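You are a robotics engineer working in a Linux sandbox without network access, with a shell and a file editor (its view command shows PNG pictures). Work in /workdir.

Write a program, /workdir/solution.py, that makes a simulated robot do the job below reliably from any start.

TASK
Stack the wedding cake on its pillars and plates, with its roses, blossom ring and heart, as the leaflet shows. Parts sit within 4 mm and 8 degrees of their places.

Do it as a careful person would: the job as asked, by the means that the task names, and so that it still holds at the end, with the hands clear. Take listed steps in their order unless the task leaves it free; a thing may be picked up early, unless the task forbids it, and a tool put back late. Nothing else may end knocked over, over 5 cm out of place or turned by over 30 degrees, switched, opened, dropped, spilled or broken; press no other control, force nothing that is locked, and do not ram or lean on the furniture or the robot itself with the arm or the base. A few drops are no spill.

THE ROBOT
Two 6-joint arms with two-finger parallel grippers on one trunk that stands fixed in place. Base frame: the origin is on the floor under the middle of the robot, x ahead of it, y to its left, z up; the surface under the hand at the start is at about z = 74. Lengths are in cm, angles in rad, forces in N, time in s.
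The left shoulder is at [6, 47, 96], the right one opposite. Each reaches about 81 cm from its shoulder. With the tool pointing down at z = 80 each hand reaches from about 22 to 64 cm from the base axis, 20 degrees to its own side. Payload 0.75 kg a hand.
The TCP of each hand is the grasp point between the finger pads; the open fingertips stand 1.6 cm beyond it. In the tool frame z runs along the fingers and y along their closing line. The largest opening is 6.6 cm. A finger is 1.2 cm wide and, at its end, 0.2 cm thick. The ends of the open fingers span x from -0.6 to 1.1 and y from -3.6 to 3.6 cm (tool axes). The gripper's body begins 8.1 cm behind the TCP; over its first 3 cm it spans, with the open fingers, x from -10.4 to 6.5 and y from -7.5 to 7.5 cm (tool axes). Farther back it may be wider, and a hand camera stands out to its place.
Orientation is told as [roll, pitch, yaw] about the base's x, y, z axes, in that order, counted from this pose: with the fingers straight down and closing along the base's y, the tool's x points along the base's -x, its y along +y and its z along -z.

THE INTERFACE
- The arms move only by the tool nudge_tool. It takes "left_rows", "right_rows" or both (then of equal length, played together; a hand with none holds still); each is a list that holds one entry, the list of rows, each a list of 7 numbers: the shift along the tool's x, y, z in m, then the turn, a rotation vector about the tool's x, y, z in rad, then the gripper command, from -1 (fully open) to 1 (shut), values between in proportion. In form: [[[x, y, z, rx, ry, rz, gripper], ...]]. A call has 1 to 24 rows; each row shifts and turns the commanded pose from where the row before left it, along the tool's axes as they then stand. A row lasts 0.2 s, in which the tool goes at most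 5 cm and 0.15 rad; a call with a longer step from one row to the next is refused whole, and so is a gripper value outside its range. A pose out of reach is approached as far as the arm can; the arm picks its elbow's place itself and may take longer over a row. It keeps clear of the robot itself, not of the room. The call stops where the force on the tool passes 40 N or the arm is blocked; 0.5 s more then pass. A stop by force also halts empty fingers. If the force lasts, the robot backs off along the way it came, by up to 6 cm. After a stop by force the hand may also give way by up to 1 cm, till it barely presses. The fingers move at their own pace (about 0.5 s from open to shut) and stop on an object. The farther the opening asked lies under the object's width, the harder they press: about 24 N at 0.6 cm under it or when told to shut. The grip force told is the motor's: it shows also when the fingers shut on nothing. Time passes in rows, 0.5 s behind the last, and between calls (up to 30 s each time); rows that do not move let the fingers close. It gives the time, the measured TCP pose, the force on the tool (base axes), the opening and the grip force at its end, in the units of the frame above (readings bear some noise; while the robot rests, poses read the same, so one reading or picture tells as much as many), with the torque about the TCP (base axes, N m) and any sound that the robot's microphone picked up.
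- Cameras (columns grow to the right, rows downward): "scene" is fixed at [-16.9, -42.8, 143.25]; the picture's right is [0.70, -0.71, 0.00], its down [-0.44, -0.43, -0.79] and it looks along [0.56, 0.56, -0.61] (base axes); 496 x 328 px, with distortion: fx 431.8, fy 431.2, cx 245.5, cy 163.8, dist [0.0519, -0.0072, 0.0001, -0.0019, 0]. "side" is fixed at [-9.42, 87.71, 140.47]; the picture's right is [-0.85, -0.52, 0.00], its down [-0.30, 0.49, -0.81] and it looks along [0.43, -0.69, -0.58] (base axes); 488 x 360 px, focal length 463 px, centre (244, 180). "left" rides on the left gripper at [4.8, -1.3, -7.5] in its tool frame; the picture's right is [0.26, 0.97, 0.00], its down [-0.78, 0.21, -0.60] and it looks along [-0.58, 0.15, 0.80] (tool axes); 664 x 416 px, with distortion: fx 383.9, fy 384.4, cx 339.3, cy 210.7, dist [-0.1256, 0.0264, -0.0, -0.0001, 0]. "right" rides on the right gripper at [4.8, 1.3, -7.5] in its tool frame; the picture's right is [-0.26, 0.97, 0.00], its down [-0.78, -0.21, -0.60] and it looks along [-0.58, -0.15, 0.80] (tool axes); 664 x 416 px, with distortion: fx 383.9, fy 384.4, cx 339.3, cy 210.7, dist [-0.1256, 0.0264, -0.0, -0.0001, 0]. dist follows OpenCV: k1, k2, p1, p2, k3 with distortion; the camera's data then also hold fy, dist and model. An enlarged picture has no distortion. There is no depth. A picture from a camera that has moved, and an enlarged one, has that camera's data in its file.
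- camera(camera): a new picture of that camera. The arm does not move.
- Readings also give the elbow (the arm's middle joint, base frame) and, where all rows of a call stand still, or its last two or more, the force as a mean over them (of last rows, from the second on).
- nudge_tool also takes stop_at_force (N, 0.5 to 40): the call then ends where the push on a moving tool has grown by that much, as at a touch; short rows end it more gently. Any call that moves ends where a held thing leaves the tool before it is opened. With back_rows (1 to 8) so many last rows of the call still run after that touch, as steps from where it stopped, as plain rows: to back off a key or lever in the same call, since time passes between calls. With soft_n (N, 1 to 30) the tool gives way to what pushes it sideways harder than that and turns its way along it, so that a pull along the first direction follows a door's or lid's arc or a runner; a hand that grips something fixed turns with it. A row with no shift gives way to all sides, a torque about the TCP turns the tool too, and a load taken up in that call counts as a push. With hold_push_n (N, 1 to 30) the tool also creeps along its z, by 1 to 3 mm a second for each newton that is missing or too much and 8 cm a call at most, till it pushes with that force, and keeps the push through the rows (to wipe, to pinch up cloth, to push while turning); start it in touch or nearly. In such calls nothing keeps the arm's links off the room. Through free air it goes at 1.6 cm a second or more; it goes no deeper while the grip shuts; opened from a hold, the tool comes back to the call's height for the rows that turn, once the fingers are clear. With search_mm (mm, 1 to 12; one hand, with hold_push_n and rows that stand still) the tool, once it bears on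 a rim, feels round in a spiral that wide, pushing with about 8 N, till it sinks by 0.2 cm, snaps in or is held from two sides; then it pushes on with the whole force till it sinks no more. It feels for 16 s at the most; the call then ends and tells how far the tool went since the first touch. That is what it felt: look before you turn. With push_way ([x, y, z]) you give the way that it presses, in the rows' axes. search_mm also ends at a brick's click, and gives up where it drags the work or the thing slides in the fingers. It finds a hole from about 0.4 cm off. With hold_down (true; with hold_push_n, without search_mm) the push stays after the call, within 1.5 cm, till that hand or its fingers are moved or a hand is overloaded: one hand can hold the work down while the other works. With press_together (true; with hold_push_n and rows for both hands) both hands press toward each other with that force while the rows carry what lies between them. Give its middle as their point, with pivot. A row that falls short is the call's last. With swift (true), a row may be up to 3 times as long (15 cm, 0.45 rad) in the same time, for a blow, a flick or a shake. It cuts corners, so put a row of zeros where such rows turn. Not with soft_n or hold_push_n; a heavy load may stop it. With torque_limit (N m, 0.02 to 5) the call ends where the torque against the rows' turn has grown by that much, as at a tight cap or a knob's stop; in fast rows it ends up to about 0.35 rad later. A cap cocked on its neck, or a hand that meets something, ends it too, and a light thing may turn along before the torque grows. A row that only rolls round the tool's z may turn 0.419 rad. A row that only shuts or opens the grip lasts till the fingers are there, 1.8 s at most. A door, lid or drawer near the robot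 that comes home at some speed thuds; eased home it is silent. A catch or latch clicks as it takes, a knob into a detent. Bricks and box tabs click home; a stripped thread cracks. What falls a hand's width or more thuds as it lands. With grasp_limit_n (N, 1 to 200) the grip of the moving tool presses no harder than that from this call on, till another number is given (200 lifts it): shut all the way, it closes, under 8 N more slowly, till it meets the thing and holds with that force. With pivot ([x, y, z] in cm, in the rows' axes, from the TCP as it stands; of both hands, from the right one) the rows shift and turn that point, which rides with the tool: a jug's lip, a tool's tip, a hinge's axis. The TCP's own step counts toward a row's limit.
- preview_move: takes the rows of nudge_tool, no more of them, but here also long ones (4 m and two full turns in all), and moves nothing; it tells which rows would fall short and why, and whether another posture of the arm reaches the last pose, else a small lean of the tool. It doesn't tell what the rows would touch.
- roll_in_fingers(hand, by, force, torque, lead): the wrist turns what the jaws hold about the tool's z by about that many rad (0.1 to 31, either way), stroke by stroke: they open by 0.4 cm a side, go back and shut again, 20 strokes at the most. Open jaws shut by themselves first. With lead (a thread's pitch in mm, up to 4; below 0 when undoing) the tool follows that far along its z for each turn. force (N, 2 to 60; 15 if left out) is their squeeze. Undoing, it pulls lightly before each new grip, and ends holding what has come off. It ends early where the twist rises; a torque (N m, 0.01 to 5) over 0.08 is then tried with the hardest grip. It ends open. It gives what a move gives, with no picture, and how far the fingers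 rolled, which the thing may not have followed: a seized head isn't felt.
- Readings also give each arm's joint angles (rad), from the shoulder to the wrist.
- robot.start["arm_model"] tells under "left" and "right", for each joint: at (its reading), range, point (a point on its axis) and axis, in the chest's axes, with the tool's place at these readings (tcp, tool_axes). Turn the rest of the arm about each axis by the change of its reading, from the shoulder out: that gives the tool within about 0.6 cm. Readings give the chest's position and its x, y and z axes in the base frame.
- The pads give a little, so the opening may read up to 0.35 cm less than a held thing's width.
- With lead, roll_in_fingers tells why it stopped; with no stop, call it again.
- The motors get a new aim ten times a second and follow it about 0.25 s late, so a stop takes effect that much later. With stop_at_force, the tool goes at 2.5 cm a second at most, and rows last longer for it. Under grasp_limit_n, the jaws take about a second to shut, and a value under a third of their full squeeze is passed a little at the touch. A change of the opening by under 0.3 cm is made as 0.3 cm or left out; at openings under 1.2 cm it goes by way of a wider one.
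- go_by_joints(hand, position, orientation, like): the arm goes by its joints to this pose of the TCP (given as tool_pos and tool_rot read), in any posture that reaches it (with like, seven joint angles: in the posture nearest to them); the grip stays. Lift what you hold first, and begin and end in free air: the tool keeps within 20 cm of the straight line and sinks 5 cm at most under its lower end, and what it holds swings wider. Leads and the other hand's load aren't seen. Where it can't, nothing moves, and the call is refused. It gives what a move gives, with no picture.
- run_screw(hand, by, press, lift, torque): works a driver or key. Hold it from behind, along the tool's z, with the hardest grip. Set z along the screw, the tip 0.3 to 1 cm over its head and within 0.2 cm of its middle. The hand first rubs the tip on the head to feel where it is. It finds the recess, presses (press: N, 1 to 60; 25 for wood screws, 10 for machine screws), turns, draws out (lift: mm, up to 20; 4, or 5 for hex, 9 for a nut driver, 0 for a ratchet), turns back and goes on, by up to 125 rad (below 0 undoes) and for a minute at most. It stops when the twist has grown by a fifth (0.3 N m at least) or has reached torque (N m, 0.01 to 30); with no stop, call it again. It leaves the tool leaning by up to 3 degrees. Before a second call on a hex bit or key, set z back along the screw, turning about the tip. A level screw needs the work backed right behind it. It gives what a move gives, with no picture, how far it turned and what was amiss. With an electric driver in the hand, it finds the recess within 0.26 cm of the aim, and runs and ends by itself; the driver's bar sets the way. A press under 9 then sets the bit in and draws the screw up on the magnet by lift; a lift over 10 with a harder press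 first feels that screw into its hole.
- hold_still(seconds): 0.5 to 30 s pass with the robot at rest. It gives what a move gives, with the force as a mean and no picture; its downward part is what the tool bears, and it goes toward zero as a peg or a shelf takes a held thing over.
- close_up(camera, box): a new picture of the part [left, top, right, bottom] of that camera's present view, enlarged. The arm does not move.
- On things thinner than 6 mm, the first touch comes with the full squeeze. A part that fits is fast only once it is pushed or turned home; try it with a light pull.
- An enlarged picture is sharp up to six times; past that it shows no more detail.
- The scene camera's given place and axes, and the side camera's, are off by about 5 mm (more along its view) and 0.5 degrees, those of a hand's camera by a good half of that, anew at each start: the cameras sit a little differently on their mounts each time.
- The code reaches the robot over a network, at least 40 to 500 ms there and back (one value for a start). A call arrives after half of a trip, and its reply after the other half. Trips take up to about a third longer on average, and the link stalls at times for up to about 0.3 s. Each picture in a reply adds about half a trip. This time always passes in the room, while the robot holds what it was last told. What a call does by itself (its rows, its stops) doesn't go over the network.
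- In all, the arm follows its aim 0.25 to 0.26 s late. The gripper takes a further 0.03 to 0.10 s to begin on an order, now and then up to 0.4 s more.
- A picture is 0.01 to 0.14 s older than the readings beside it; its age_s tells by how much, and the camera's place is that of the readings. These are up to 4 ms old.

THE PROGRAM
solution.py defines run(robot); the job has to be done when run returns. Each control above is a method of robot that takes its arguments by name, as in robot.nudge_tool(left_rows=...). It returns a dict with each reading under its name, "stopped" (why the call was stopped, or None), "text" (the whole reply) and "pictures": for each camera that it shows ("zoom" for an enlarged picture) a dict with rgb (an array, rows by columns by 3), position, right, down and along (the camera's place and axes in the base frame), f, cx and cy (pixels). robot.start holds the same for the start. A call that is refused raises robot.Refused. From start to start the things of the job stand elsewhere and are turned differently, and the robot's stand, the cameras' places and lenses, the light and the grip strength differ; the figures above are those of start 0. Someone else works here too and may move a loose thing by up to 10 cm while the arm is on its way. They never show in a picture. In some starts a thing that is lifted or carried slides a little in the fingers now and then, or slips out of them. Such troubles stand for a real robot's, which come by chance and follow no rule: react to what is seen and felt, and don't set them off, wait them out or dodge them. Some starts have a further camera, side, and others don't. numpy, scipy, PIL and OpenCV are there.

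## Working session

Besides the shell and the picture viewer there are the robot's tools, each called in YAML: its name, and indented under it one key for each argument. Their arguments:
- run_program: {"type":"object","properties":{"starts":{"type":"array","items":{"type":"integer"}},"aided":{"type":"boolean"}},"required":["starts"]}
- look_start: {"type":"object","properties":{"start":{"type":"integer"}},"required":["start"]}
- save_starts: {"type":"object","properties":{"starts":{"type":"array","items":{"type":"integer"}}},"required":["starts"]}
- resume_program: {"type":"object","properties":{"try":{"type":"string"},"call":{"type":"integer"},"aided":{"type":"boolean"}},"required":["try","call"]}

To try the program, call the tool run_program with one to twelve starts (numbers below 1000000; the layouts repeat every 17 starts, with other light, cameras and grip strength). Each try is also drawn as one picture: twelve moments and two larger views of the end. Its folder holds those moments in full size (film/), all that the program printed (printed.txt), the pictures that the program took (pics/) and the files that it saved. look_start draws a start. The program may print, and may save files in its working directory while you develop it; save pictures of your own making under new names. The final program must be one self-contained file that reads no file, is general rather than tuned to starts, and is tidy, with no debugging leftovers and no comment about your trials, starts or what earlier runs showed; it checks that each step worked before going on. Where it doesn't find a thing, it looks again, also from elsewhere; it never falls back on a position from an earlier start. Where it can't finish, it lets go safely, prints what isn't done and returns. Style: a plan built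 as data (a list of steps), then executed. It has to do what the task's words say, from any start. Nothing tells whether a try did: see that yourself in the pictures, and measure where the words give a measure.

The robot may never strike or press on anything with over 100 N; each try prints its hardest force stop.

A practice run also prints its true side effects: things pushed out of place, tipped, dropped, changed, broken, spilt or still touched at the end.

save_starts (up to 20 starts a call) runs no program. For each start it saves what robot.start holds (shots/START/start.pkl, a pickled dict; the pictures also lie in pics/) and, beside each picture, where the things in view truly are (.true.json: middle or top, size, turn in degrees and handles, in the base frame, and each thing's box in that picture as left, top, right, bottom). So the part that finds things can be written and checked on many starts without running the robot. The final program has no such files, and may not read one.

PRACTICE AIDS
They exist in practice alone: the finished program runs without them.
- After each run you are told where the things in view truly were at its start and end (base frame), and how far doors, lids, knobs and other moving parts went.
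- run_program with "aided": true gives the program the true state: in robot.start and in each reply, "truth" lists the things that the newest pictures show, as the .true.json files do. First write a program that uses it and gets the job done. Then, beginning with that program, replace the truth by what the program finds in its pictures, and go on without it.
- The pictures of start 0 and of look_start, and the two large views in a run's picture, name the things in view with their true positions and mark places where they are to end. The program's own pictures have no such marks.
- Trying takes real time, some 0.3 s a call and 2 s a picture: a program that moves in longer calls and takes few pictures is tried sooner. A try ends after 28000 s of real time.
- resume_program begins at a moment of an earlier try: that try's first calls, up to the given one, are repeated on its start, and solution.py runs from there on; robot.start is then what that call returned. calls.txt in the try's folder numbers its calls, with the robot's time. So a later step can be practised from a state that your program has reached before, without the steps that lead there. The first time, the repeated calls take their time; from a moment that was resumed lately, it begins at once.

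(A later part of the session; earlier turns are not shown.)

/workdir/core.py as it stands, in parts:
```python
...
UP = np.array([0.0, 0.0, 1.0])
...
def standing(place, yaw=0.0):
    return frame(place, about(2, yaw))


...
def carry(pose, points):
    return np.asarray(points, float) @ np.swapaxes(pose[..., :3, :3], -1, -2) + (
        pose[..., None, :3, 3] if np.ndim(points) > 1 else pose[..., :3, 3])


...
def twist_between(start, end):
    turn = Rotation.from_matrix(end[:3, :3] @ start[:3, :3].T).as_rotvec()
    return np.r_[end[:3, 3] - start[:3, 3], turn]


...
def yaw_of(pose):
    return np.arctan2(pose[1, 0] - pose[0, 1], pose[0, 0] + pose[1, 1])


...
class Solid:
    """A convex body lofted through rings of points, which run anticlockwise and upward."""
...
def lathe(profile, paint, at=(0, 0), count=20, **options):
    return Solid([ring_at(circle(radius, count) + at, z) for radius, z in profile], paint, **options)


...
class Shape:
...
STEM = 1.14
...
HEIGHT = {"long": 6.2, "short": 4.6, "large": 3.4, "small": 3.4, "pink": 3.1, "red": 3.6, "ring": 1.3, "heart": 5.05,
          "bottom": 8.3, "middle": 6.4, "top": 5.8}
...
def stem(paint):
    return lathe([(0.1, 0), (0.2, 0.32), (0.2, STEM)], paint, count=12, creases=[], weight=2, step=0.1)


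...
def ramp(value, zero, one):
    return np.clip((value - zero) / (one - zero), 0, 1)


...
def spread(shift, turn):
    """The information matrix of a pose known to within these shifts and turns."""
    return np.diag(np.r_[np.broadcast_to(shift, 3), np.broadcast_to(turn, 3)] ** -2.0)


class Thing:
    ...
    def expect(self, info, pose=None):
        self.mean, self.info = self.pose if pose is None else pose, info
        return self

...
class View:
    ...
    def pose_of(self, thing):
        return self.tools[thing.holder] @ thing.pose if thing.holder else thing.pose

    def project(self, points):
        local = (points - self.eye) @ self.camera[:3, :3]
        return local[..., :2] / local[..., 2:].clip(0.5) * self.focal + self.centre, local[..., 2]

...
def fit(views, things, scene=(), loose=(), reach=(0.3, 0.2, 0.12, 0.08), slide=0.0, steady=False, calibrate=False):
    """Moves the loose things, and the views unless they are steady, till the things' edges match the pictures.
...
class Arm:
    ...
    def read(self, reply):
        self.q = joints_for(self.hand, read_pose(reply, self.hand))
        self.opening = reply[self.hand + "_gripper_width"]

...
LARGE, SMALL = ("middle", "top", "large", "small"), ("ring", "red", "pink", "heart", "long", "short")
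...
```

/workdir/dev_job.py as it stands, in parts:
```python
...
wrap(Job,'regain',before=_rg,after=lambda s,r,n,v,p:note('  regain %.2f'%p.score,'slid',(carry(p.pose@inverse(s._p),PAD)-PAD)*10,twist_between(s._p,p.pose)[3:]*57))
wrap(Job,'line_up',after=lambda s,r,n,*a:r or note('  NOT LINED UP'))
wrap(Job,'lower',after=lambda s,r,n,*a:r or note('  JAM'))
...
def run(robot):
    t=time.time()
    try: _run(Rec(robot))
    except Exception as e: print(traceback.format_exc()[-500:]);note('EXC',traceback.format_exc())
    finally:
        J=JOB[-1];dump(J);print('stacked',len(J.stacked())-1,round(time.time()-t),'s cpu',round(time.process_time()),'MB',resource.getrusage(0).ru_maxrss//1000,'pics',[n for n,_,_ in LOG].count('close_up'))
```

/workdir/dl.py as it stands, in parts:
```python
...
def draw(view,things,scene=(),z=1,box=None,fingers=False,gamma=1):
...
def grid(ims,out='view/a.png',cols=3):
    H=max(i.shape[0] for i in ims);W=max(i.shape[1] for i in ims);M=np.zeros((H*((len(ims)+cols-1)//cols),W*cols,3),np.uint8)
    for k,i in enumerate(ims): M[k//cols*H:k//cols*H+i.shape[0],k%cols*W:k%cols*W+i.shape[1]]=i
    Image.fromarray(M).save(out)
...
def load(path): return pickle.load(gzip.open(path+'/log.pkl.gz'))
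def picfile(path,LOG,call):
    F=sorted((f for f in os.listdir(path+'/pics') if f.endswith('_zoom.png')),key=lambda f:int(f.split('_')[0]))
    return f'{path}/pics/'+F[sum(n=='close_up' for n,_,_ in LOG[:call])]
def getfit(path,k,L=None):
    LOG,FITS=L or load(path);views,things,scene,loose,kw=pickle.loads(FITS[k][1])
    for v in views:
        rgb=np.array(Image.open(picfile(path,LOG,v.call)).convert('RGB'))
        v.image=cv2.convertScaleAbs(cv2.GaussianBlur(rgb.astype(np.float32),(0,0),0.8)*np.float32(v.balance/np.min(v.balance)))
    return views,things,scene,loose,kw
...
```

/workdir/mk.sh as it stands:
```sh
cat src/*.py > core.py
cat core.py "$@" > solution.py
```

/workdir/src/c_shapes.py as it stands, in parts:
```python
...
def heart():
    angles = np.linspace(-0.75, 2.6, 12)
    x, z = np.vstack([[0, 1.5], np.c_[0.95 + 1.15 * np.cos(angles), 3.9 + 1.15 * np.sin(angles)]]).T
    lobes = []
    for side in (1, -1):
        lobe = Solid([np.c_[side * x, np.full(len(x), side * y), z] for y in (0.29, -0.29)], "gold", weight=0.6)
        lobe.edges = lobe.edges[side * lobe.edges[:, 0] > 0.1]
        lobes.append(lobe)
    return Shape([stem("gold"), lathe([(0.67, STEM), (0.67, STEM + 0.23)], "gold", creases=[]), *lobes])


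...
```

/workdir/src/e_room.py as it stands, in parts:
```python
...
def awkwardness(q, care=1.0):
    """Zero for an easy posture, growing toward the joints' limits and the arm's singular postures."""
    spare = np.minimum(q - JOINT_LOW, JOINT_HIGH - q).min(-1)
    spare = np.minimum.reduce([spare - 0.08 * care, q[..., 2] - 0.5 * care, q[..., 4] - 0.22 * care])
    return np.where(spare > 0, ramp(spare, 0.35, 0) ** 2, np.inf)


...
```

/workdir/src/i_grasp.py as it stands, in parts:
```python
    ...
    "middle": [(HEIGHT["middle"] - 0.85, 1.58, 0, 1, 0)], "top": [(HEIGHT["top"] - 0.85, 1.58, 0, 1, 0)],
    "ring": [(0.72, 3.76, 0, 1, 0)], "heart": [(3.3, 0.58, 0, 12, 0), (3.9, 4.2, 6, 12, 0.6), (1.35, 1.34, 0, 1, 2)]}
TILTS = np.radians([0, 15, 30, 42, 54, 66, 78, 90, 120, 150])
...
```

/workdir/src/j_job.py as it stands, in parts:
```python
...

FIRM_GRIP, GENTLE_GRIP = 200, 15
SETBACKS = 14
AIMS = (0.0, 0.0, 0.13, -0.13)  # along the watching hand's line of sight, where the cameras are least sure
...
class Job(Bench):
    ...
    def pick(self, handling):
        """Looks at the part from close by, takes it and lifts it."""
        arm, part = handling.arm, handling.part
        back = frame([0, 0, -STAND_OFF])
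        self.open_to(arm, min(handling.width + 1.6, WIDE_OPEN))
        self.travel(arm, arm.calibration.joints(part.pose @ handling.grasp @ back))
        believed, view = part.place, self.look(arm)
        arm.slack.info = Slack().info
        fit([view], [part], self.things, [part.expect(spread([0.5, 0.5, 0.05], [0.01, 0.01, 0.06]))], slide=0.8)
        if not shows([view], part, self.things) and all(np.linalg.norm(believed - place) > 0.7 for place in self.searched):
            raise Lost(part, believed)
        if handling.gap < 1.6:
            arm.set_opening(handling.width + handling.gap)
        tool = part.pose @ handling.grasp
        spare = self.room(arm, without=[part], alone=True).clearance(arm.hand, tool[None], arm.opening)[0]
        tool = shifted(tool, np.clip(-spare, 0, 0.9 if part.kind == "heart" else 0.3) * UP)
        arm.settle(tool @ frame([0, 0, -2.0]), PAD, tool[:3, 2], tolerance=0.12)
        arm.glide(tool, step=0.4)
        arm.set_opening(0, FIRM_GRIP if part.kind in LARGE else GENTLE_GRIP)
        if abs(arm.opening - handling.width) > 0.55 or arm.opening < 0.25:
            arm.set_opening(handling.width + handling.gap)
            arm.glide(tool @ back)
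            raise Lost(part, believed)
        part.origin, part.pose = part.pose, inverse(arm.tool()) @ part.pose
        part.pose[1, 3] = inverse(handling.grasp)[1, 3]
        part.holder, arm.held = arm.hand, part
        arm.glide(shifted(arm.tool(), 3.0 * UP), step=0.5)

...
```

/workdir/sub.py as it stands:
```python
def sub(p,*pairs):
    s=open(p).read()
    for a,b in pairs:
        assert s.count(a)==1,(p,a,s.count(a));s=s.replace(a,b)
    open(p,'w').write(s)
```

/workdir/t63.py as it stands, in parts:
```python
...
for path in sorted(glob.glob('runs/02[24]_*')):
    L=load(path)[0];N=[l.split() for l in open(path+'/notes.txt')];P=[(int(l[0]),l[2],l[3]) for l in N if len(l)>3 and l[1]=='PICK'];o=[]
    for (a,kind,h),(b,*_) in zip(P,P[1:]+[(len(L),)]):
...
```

```bash
cd /workdir; cat > /tmp/e.py <<'EOF'
from sub import sub
sub('src/e_room.py',
('''    """Zero for an easy posture, growing toward the joints' limits and the arm's singular postures."""
''','''    """Zero for an easy posture, growing toward the joints' limits and the arm's singular postures.

    In a stretched arm the joints' friction reads as a force that can stop a move.
    """
'''),
('''ramp(spare, 0.35, 0) ** 2, np.inf)''','''ramp(spare, 0.35, 0) ** 2 + 1.5 * ramp(q[..., 2], 0.9, 0.55) ** 2, np.inf)'''))
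sub('src/j_job.py',
('''FIRM_GRIP, GENTLE_GRIP = 200, 15
''','''GRIP_FORCE = {"pink": 8, "red": 8, "ring": 10, "heart": 15, "long": 15, "short": 15, **dict.fromkeys(LARGE, 200)}
'''),
('''FIRM_GRIP if part.kind in LARGE else GENTLE_GRIP''','''GRIP_FORCE[part.kind]'''))
EOF
PYTHONPATH=. python /tmp/e.py; sh mk.sh dev_job.py; cat > t64.py <<'EOF'
from dl import *
import glob
ims=[]
for path in sorted(glob.glob('runs/%s_*'%sys.argv[1])):
    L=load(path)[0];N=open(path+'/notes.txt').read().split('\n');C=[l for l in N if 'CHECK True' in l]
    print(path[5:],'jam',sum('JAM' in l for l in N),'notlined',sum('NOT LINED' in l for l in N),' | '.join(' '.join(l.split('True')[1].split()) for l in C[-3:]))
    k=[i for i,c in enumerate(L) if c[0]=='close_up'][-2];im=np.array(Image.open(picfile(path,L,k)).convert('RGB'));im=(255*(im/255)**0.7).astype(np.uint8)
    F=sorted(os.listdir(path+'/film'));e=np.array(Image.open(path+'/film/'+F[-1]).convert('RGB'))
    ims+=[cv2.putText(cv2.resize(im,(365,229),interpolation=cv2.INTER_AREA),path[-2:],(4,18),0,0.6,(255,0,0),2)]
grid(ims,cols=4)
EOF
python t64.py 024; ls runs/024_start51/film
```

```text
024_start51 jam 0 notlined 0 0.72 [ 0.01 -1.18 -1.68 -3.84 0.18 -1.23] | 0.41 [ 0.1 -0.11 0.19 -0.84 -0.61 -0. ] | 0.47 [ 1.76 0.9 0.9 -0.69 -2.51 0.22]
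024_start52 jam 0 notlined 0 0.65 [-0.28 -0.33 -0.4 -1.48 0.22 -0.63] | 0.38 [-0.02 0.62 0.4 -0.54 -0.04 -0. ] | 0.47 [-0.54 -0.59 0.79 -0.57 0.46 -1.36]
024_start53 jam 0 notlined 0 0.69 [-1.34 0.75 -0.16 1.12 -0.67 -0.26] | 0.55 [-0.39 -0.09 0.92 -0.1 0.42 -0. ] | 0.44 [-0.27 0.88 1.15 3.12 -0.14 -0.25]
024_start54 jam 0 notlined 0 0.70 [-0.21 -0.2 -0.54 1.26 0.07 0.74] | 0.48 [-0.3 0.05 0.42 -1.49 -0.01 -0. ] | 0.45 [ 0.29 -1.24 2.6 -1.82 -0.1 -0.68]
024_start55 jam 0 notlined 0 0.72 [-0.02 -0.82 -0.6 1.35 -0.92 0.16] | 0.41 [-0.22 0.75 0.86 -0.64 0.73 -0. ] | 0.52 [-0.2 -2.31 1.64 -3.58 0.12 0.24]
024_start56 jam 0 notlined 0 0.69 [-0.08 0.35 -0.25 1.45 -0.81 -0.77] | 0.43 [-0.11 -0.87 0.33 -1.13 -0.19 -0. ] | 0.52 [ 0.34 0.8 1.1 -0.74 0.08 0.01]
024_start57 jam 0 notlined 0 0.72 [-0.41 -0.45 -0.43 1.2 -0.76 0.2 ] | 0.52 [-0.35 -1.87 0.95 -1.46 -0.21 0. ] | 0.46 [ 1.08 -1.48 2.96 -3.07 -2.05 -0.86]
024_start58 jam 0 notlined 0 0.72 [-0.1 0.98 0.15 0.97 0.48 -0.02] | 0.50 [-0.36 -0.04 0.54 -0.65 0.3 0. ] | 0.45 [-0.02 -0.79 0.03 -0.19 -0.23 -0.94]
024_start59 jam 1 notlined 0 0.68 [-0.8 0.8 0.25 1.19 -0.64 -1.34] | 0.58 [-0.17 -0.45 0.89 -0.58 0.02 -0. ] | 0.52 [ 0.01 -0.2 -0.69 0.42 -0.06 0.06]
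024_start60 jam 0 notlined 0 0.66 [-0.21 0.96 -0.56 -0.22 -0.37 0.83] | 0.57 [ 0.32 0.25 -0.01 -1.64 -1.12 0. ] | 0.49 [ 0.05 -0.83 0.51 0.08 -0.57 -1.42]
00_0s.png
01_45s.png
02_87s.png
03_136s.png
04_228s.png
05_324s.png
06_502s.png
07_697s.png
08_910s.png
09_1065s.png
10_1244s.png
11_1447s.png
```

View /workdir/view/a.png

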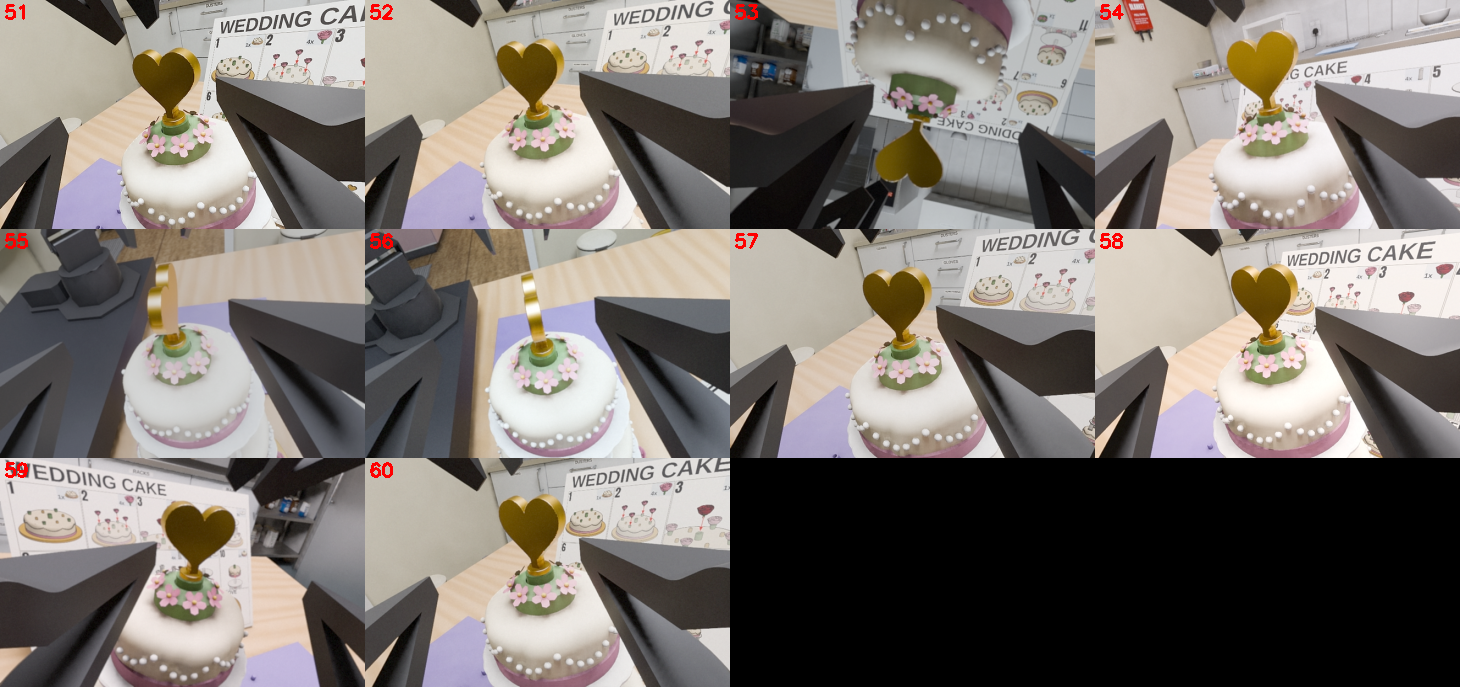

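```bash
cd /workdir; cat > t65.py <<'EOF'
from dl import *
ims=[]
for path in sys.argv[1:]:
    L=load(path);k=len(L[1])-1;views,things,scene,loose,kw=getfit(path,k,L);fit(views,things,scene,loose,**kw);p=things[-1]
    print([l.strip()[:110] for l in open(path+'/notes.txt') if 'observe' in l][-2:])
    for v in views:
        u,d=v.project(carry(v.pose_of(p),2.2*UP));s=v.focal/d*3.4;box=[u[0]-s,u[1]-s,u[0]+s,u[1]+s]
        ims+=[draw(v,t,scene,z=360/2/s,box=box,gamma=0.7) for t in ([],things)]
grid(ims,cols=4)
EOF
python t65.py runs/024_start54 runs/024_start57 runs/024_start55
```

```text
['759    observe 0.44 [ 0.35  0.22  5.42 -0.52 -1.16 -1.2 ]', '762    observe 0.49 [ 0.67 -0.71  2.59 -0.52 -2.36 -3.97]']
['753    observe 0.52 [ 1.14  0.28  3.34  0.92 -1.66 -0.94]', '756    observe 0.51 [ 1.17 -2.43  4.6   0.2  -1.88 -1.37]']
['731    observe 0.60 [-0.61 -0.    3.03 -0.38 -0.12 -0.59]', '734    observe 0.54 [-0.18 -1.21  1.35 -0.14  0.03 -0.08]']
```

View /workdir/view/a.png

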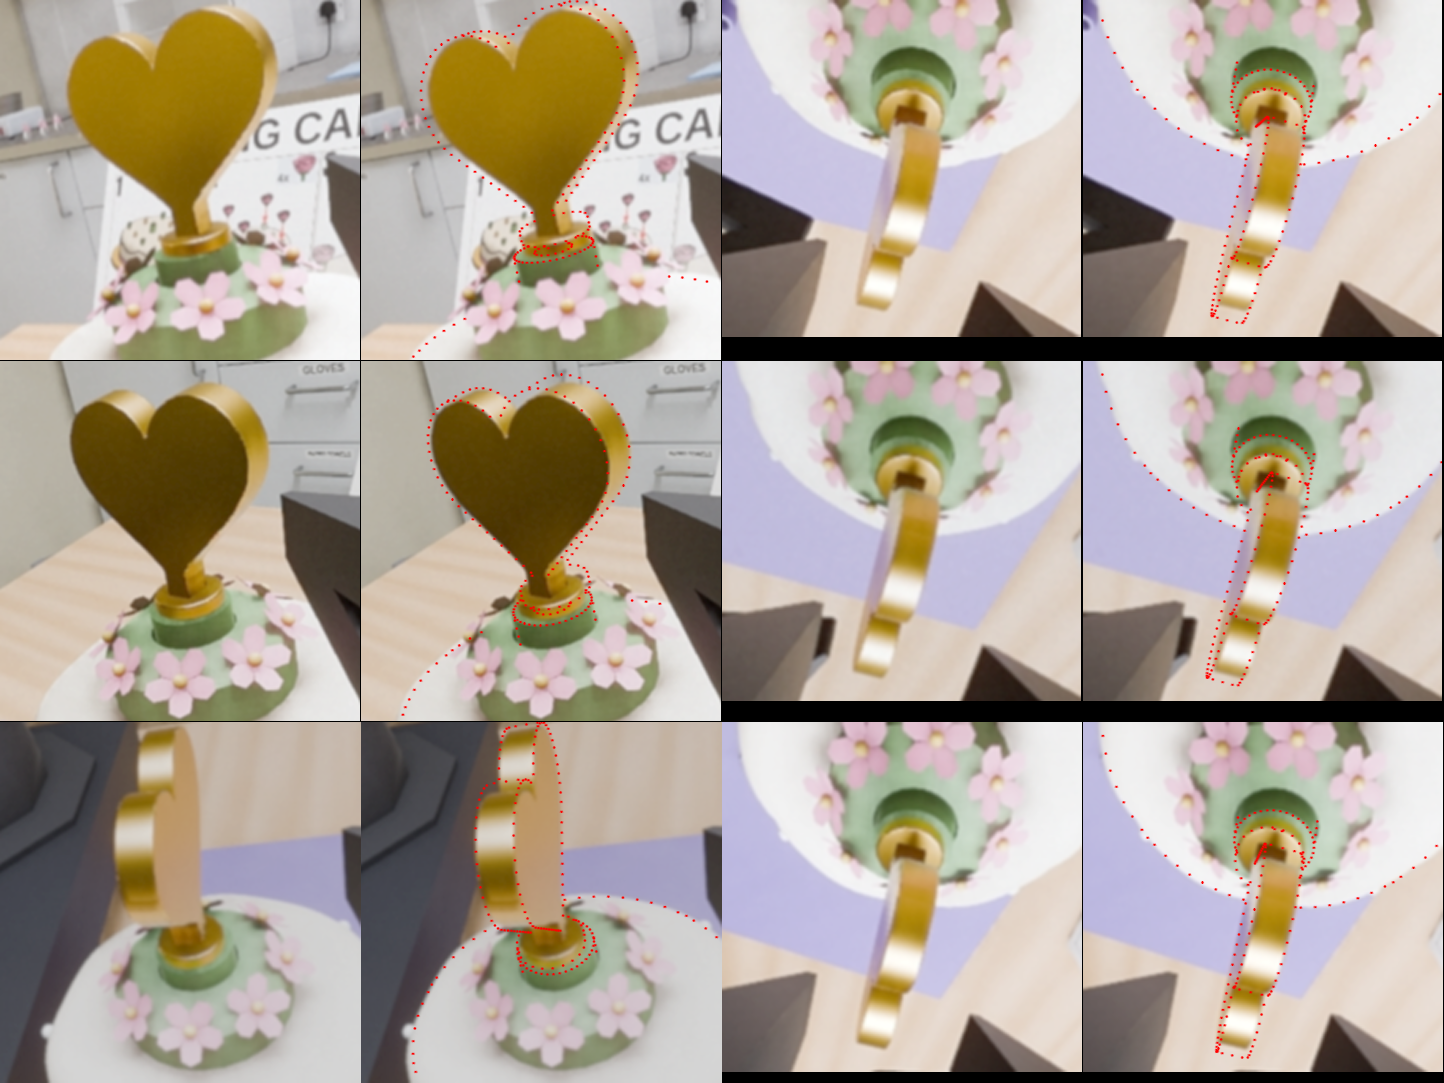

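```bash
cd /workdir; cat > t66.py <<'EOF'
from dl import *
import glob,re,copy
def mk(p):
    cx,cz,r,tip,th,a0,colr,colh=p
    angles=np.linspace(a0,np.arccos(-cx/r) if cx<r else 3.0,12)
    x,z=np.vstack([[0,tip],np.c_[cx+r*np.cos(angles),cz+r*np.sin(angles)]]).T
    lobes=[]
    for side in(1,-1):
        lobe=Solid([np.c_[side*x,np.full(len(x),side*y),z] for y in(th,-th)],'gold',weight=0.6)
        lobe.edges=lobe.edges[side*lobe.edges[:,0]>0.1];lobes.append(lobe)
    return Shape([stem('gold'),lathe([(colr,STEM),(colr,STEM+colh)],'gold',creases=[]),*lobes])
C=[]
for path in sorted(glob.glob('runs/024_*')):
    L=load(path);N=open(path+'/notes.txt').read();ks=[int(k) for k in re.findall(r'fit#(\d+) [23] .*hea ',N)]
    three=[int(k) for k in re.findall(r'fit#(\d+) 3 .*hea ',N)]
    for k in (three[-1],ks[-1]):
        views,things,scene,loose,kw=getfit(path,k,L);fit(views,things,scene,loose,**kw);C.append((views,things[-1],things[-1].pose,scene,k==ks[-1]))
def ev(p,show=False):
    S=mk(p);tot=[]
    for views,h,pose,scene,end in C:
        h.shape=S;top=[t for t in scene if t.kind=='top'][0]
        if end: pose=standing(carry(top.pose,(HEIGHT['top']-STEM)*UP),yaw_of(pose))
        h.pose=pose;fit(views,[h],scene,[h.expect(spread(0.1,0.04))],steady=True);tot.append(h.score)
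        if show and end: print('%.2f'%h.score,twist_between(pose,h.pose)*[10,10,10,57,57,57])
    return np.mean(tot)
p=np.array([0.95,3.9,1.15,1.5,0.29,-0.75,0.67,0.23]);best=ev(p,1);print(best)
for st in(0.06,0.04,0.02):
  for rep in range(2):
    for j in range(8):
        for s in(-1,1):
            while True:
                q=p.copy();q[j]+=s*st*(2 if j==5 else 0.5 if j==4 else 1);e=ev(q)
                if e>best+0.0005: p,best=q,e
                else: break
  print(p,best,flush=True)
ev(p,1);ims=[]
for views,h,pose,scene,end in C[4:14]:
    v=views[-2];u,d=v.project(carry(v.pose_of(h),2.6*UP));s=v.focal/d*3.4;ims.append(draw(v,[h],scene,z=300/2/s,box=[u[0]-s,u[1]-s,u[0]+s,u[1]+s],gamma=0.7))
grid(ims,cols=5)
EOF
timeout 570 python t66.py
```

```text
0.45 [-0.03 -0.36 -0.03 -1.9  -0.24  0.84]
0.46 [ 0.12 -0.01  0.71 -0.22 -0.03  1.09]
0.45 [-0.25  0.78  1.19  2.98 -0.19  0.02]
0.45 [ 0.19 -1.17  2.6  -1.71  0.05  0.84]
0.51 [-0.36 -0.53  0.59 -0.44  0.18 -0.46]
0.52 [ 0.28 -1.17  1.1  -2.68  0.19 -0.09]
0.45 [ 1.37 -0.75  1.9  -1.04 -2.06  0.06]
0.42 [ 0.31 -1.06  0.15 -0.01 -0.72  1.24]
0.52 [-0.   -0.21 -0.67  0.44 -0.03 -0.02]
0.46 [ 0.6  -0.43  1.45 -1.9  -1.    1.37]
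0.513027696932572
[ 0.89  4.02  1.09  1.74  0.29 -0.51  0.67  0.23] 0.6256254069578362
[ 0.89  4.02  1.09  1.74  0.29 -0.51  0.67  0.23] 0.6256254069578362
[ 0.89  4.02  1.07  1.72  0.29 -0.51  0.67  0.23] 0.6305270855962499
0.68 [-0.01 -0.19 -0.58  0.23 -0.04  1.05]
0.61 [-0.36 -0.34  0.22 -0.17  0.77  1.97]
0.60 [-0.19  0.13  0.24 -0.39 -0.    0.51]
0.51 [ 0.59 -0.62  0.65  0.59 -0.29  0.39]
0.57 [-0.33 -0.06  0.21  0.03  0.1  -1.15]
0.58 [ 0.37 -0.05  0.32 -1.33  0.09 -0.33]
0.61 [-0.24 -0.17  1.03 -0.17  0.52  2.23]
0.62 [ 0.02 -0.65 -0.07  0.38 -0.19  3.62]
0.71 [ 0.02 -0.19 -0.78 -0.08 -0.03  0.28]
0.66 [-0.3  -0.6   0.07  0.14  0.27  1.74]
```

View /workdir/view/a.png

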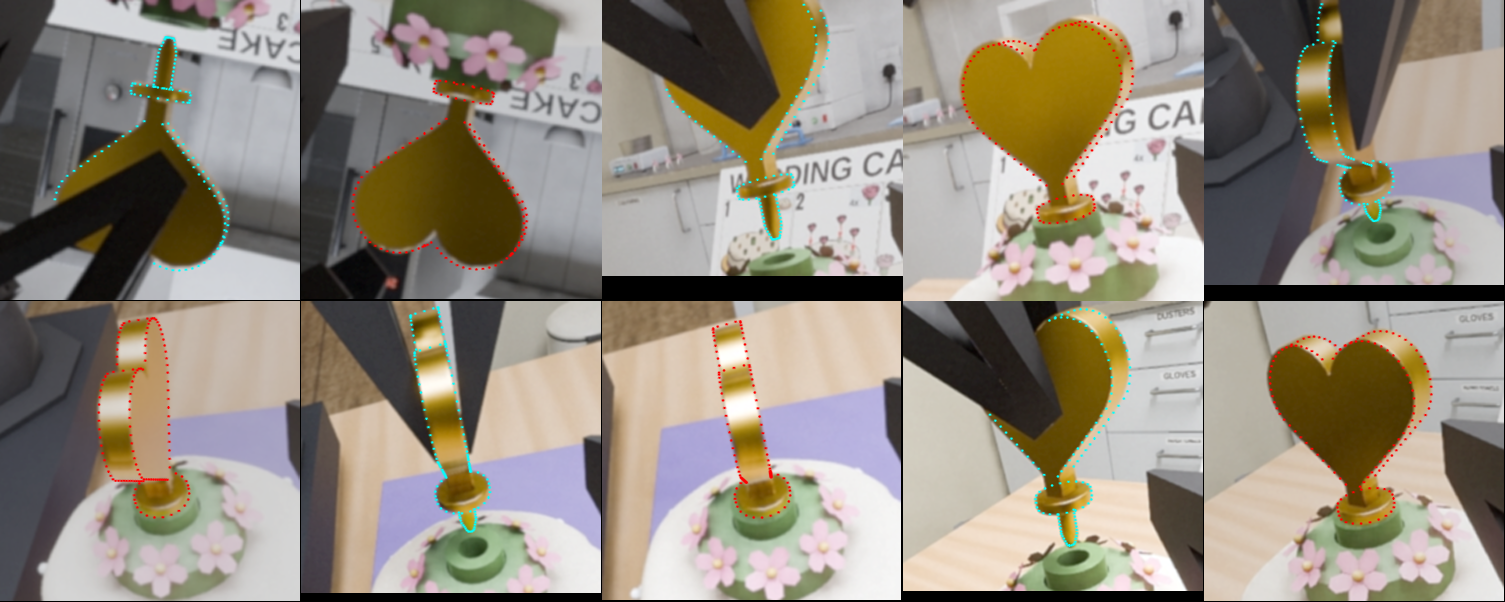

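```bash
cd /workdir; python - <<'EOF'
s=open('t66.py').read()
s=s.replace("cx,cz,r,tip,th,a0,colr,colh=p","sx,cz,sz,tip,th,a0,colr,colh=p")
s=s.replace("angles=np.linspace(a0,np.arccos(-cx/r) if cx<r else 3.0,12)","t=np.linspace(a0,0.45,12)")
s=s.replace("np.c_[cx+r*np.cos(angles),cz+r*np.sin(angles)]","np.c_[sx*np.sin(t)**3,cz+sz/16*(13*np.cos(t)-5*np.cos(2*t)-2*np.cos(3*t)-np.cos(4*t))],[0,cz+sz/16*7.5]")
s=s.replace("[0.95,3.9,1.15,1.5,0.29,-0.75,0.67,0.23]","[1.96,3.58,1.96,1.72,0.29,2.05,0.67,0.23]").replace("(0.06,0.04,0.02)","(0.04,0.02)")
open('t67.py','w').write(s)
EOF
timeout 570 python t67.py
```

```text
0.66 [-0.13 -0.21 -0.19  0.38  0.03  0.76]
0.60 [-0.55 -0.34  0.46 -0.01  1.03  1.92]
0.63 [-0.24  0.04  0.27 -0.62  0.13  0.56]
0.49 [-0.49 -1.29  1.14 -0.28  1.91  2.56]
0.56 [-0.23 -0.52  0.7  -0.44  0.01 -1.  ]
0.59 [ 0.35  0.45  0.26  0.48  0.15 -0.37]
0.56 [-0.62 -0.36  1.27 -0.14  0.98  1.88]
0.65 [-0.11 -0.58  0.2   0.43  0.02  3.57]
0.73 [ 0.02 -0.2  -0.42 -0.02 -0.02  0.35]
0.64 [-0.35 -0.6   0.39  0.05  0.39  1.84]
0.6302434304231067
[1.96 3.62 2.   1.76 0.29 1.97 0.67 0.23] 0.6387341127098951
[1.98 3.6  2.   1.76 0.29 1.97 0.67 0.23] 0.6418608102012352
0.69 [-0.05 -0.19 -0.47  0.3  -0.18  0.31]
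0.65 [-0.24 -0.13  0.26 -0.02  0.53  1.89]
0.60 [-0.21  0.1   0.26 -0.51  0.05  0.47]
0.55 [-0.28 -1.23  0.98  0.03  0.87  0.8 ]
0.58 [-0.29 -0.13  0.33  0.1   0.09 -0.92]
0.54 [ 0.22 -1.39  1.36 -2.37  0.25 -0.23]
0.63 [-0.19  0.01  1.08  0.09  0.31  1.93]
0.64 [ 0.07 -0.69 -0.02  0.24 -0.38  3.04]
0.73 [ 0.11 -0.16 -0.77  0.17 -0.19  0.54]
0.68 [-0.25 -0.58  0.1  -0.03  0.13  1.5 ]
```

View /workdir/view/a.png

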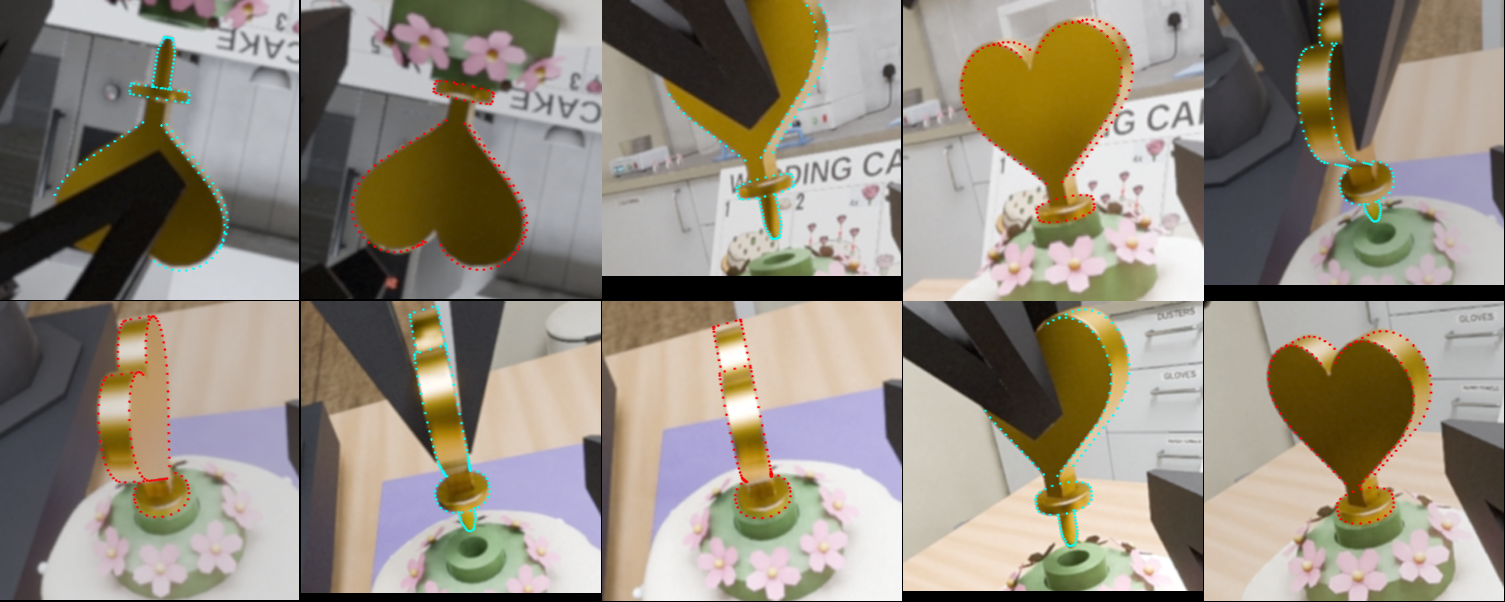

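```bash
cd /workdir; cat > /tmp/e.py <<'EOF'
from sub import sub
sub('src/c_shapes.py',
('''np.linspace(-0.75, 2.6, 12)''','''np.linspace(-0.51, 2.55, 12)'''),
('''[[0, 1.5], np.c_[0.95 + 1.15 * np.cos(angles), 3.9 + 1.15 * np.sin(angles)]]''','''[[0, 1.72], np.c_[0.89 + 1.07 * np.cos(angles), 4.01 + 1.07 * np.sin(angles)]]'''))
sub('src/i_grasp.py',('''(3.9, 4.2, 6, 12, 0.6)''','''(4.0, 3.95, 6, 12, 0.6)'''))
EOF
PYTHONPATH=. python /tmp/e.py; sh mk.sh dev_job.py; timeout 280 python t16.py 1 10 12 13 15 16
```

```text
1 [38. 15.] 16s pinL30 pinL30 pinR30 pinL30 redR42 lonR30 lonL30 lonL30 lonL30 larR54 midL15 redL30 shoL30 shoL30 shoL30 shoR54 smaL15 topL66 rinL0 RELAY w1.3 heaR66 [([41, -10, 77], 95, False) 0.3s]
10 [41.  5.] 14s pinL30 pinR30 pinL30 pinR66 redR30 lonR30 lonL30 lonL30 lonR30 larR30 midL15 redL30 shoR30 shoL30 shoL30 shoR42 smaL15 topR42 rinL15 heaL42
12 [33. 20.] 17s pinL30 pinL30 pinL30 pinL30 redR54 lonL30 lonL30 lonL30 lonL30 larL30 midL15 redL30 shoL30 shoL30 shoL30 shoL78 smaL15 topL42 rinL15^ heaL15
13 [38.  5.] 15s pinL30 pinR30 pinR30 pinL30 redR30 lonR30 lonL30 lonL30 lonR66 larR30 midL15 redL30 shoL30 shoR30 shoL30 shoR30 smaL15 topR42 rinL15 heaR42
15 [35.  5.] 16s pinR30 pinL30 pinR30 pinL30 redR42 lonL30 lonR30 lonL30 lonR30 larR15 midL15 redL30 shoR30 shoL30 shoR30 shoL66 smaL15 topR42 rinL15 heaL30
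16 [39.  9.] 16s pinL30 pinR30 pinL30 pinR54 redR30 lonL30 lonL30 lonR30 lonR30 larR42 midL15 redL30 shoL30 shoL30 shoR30 shoR42 smaL15 topR54 rinL0 heaL30
```

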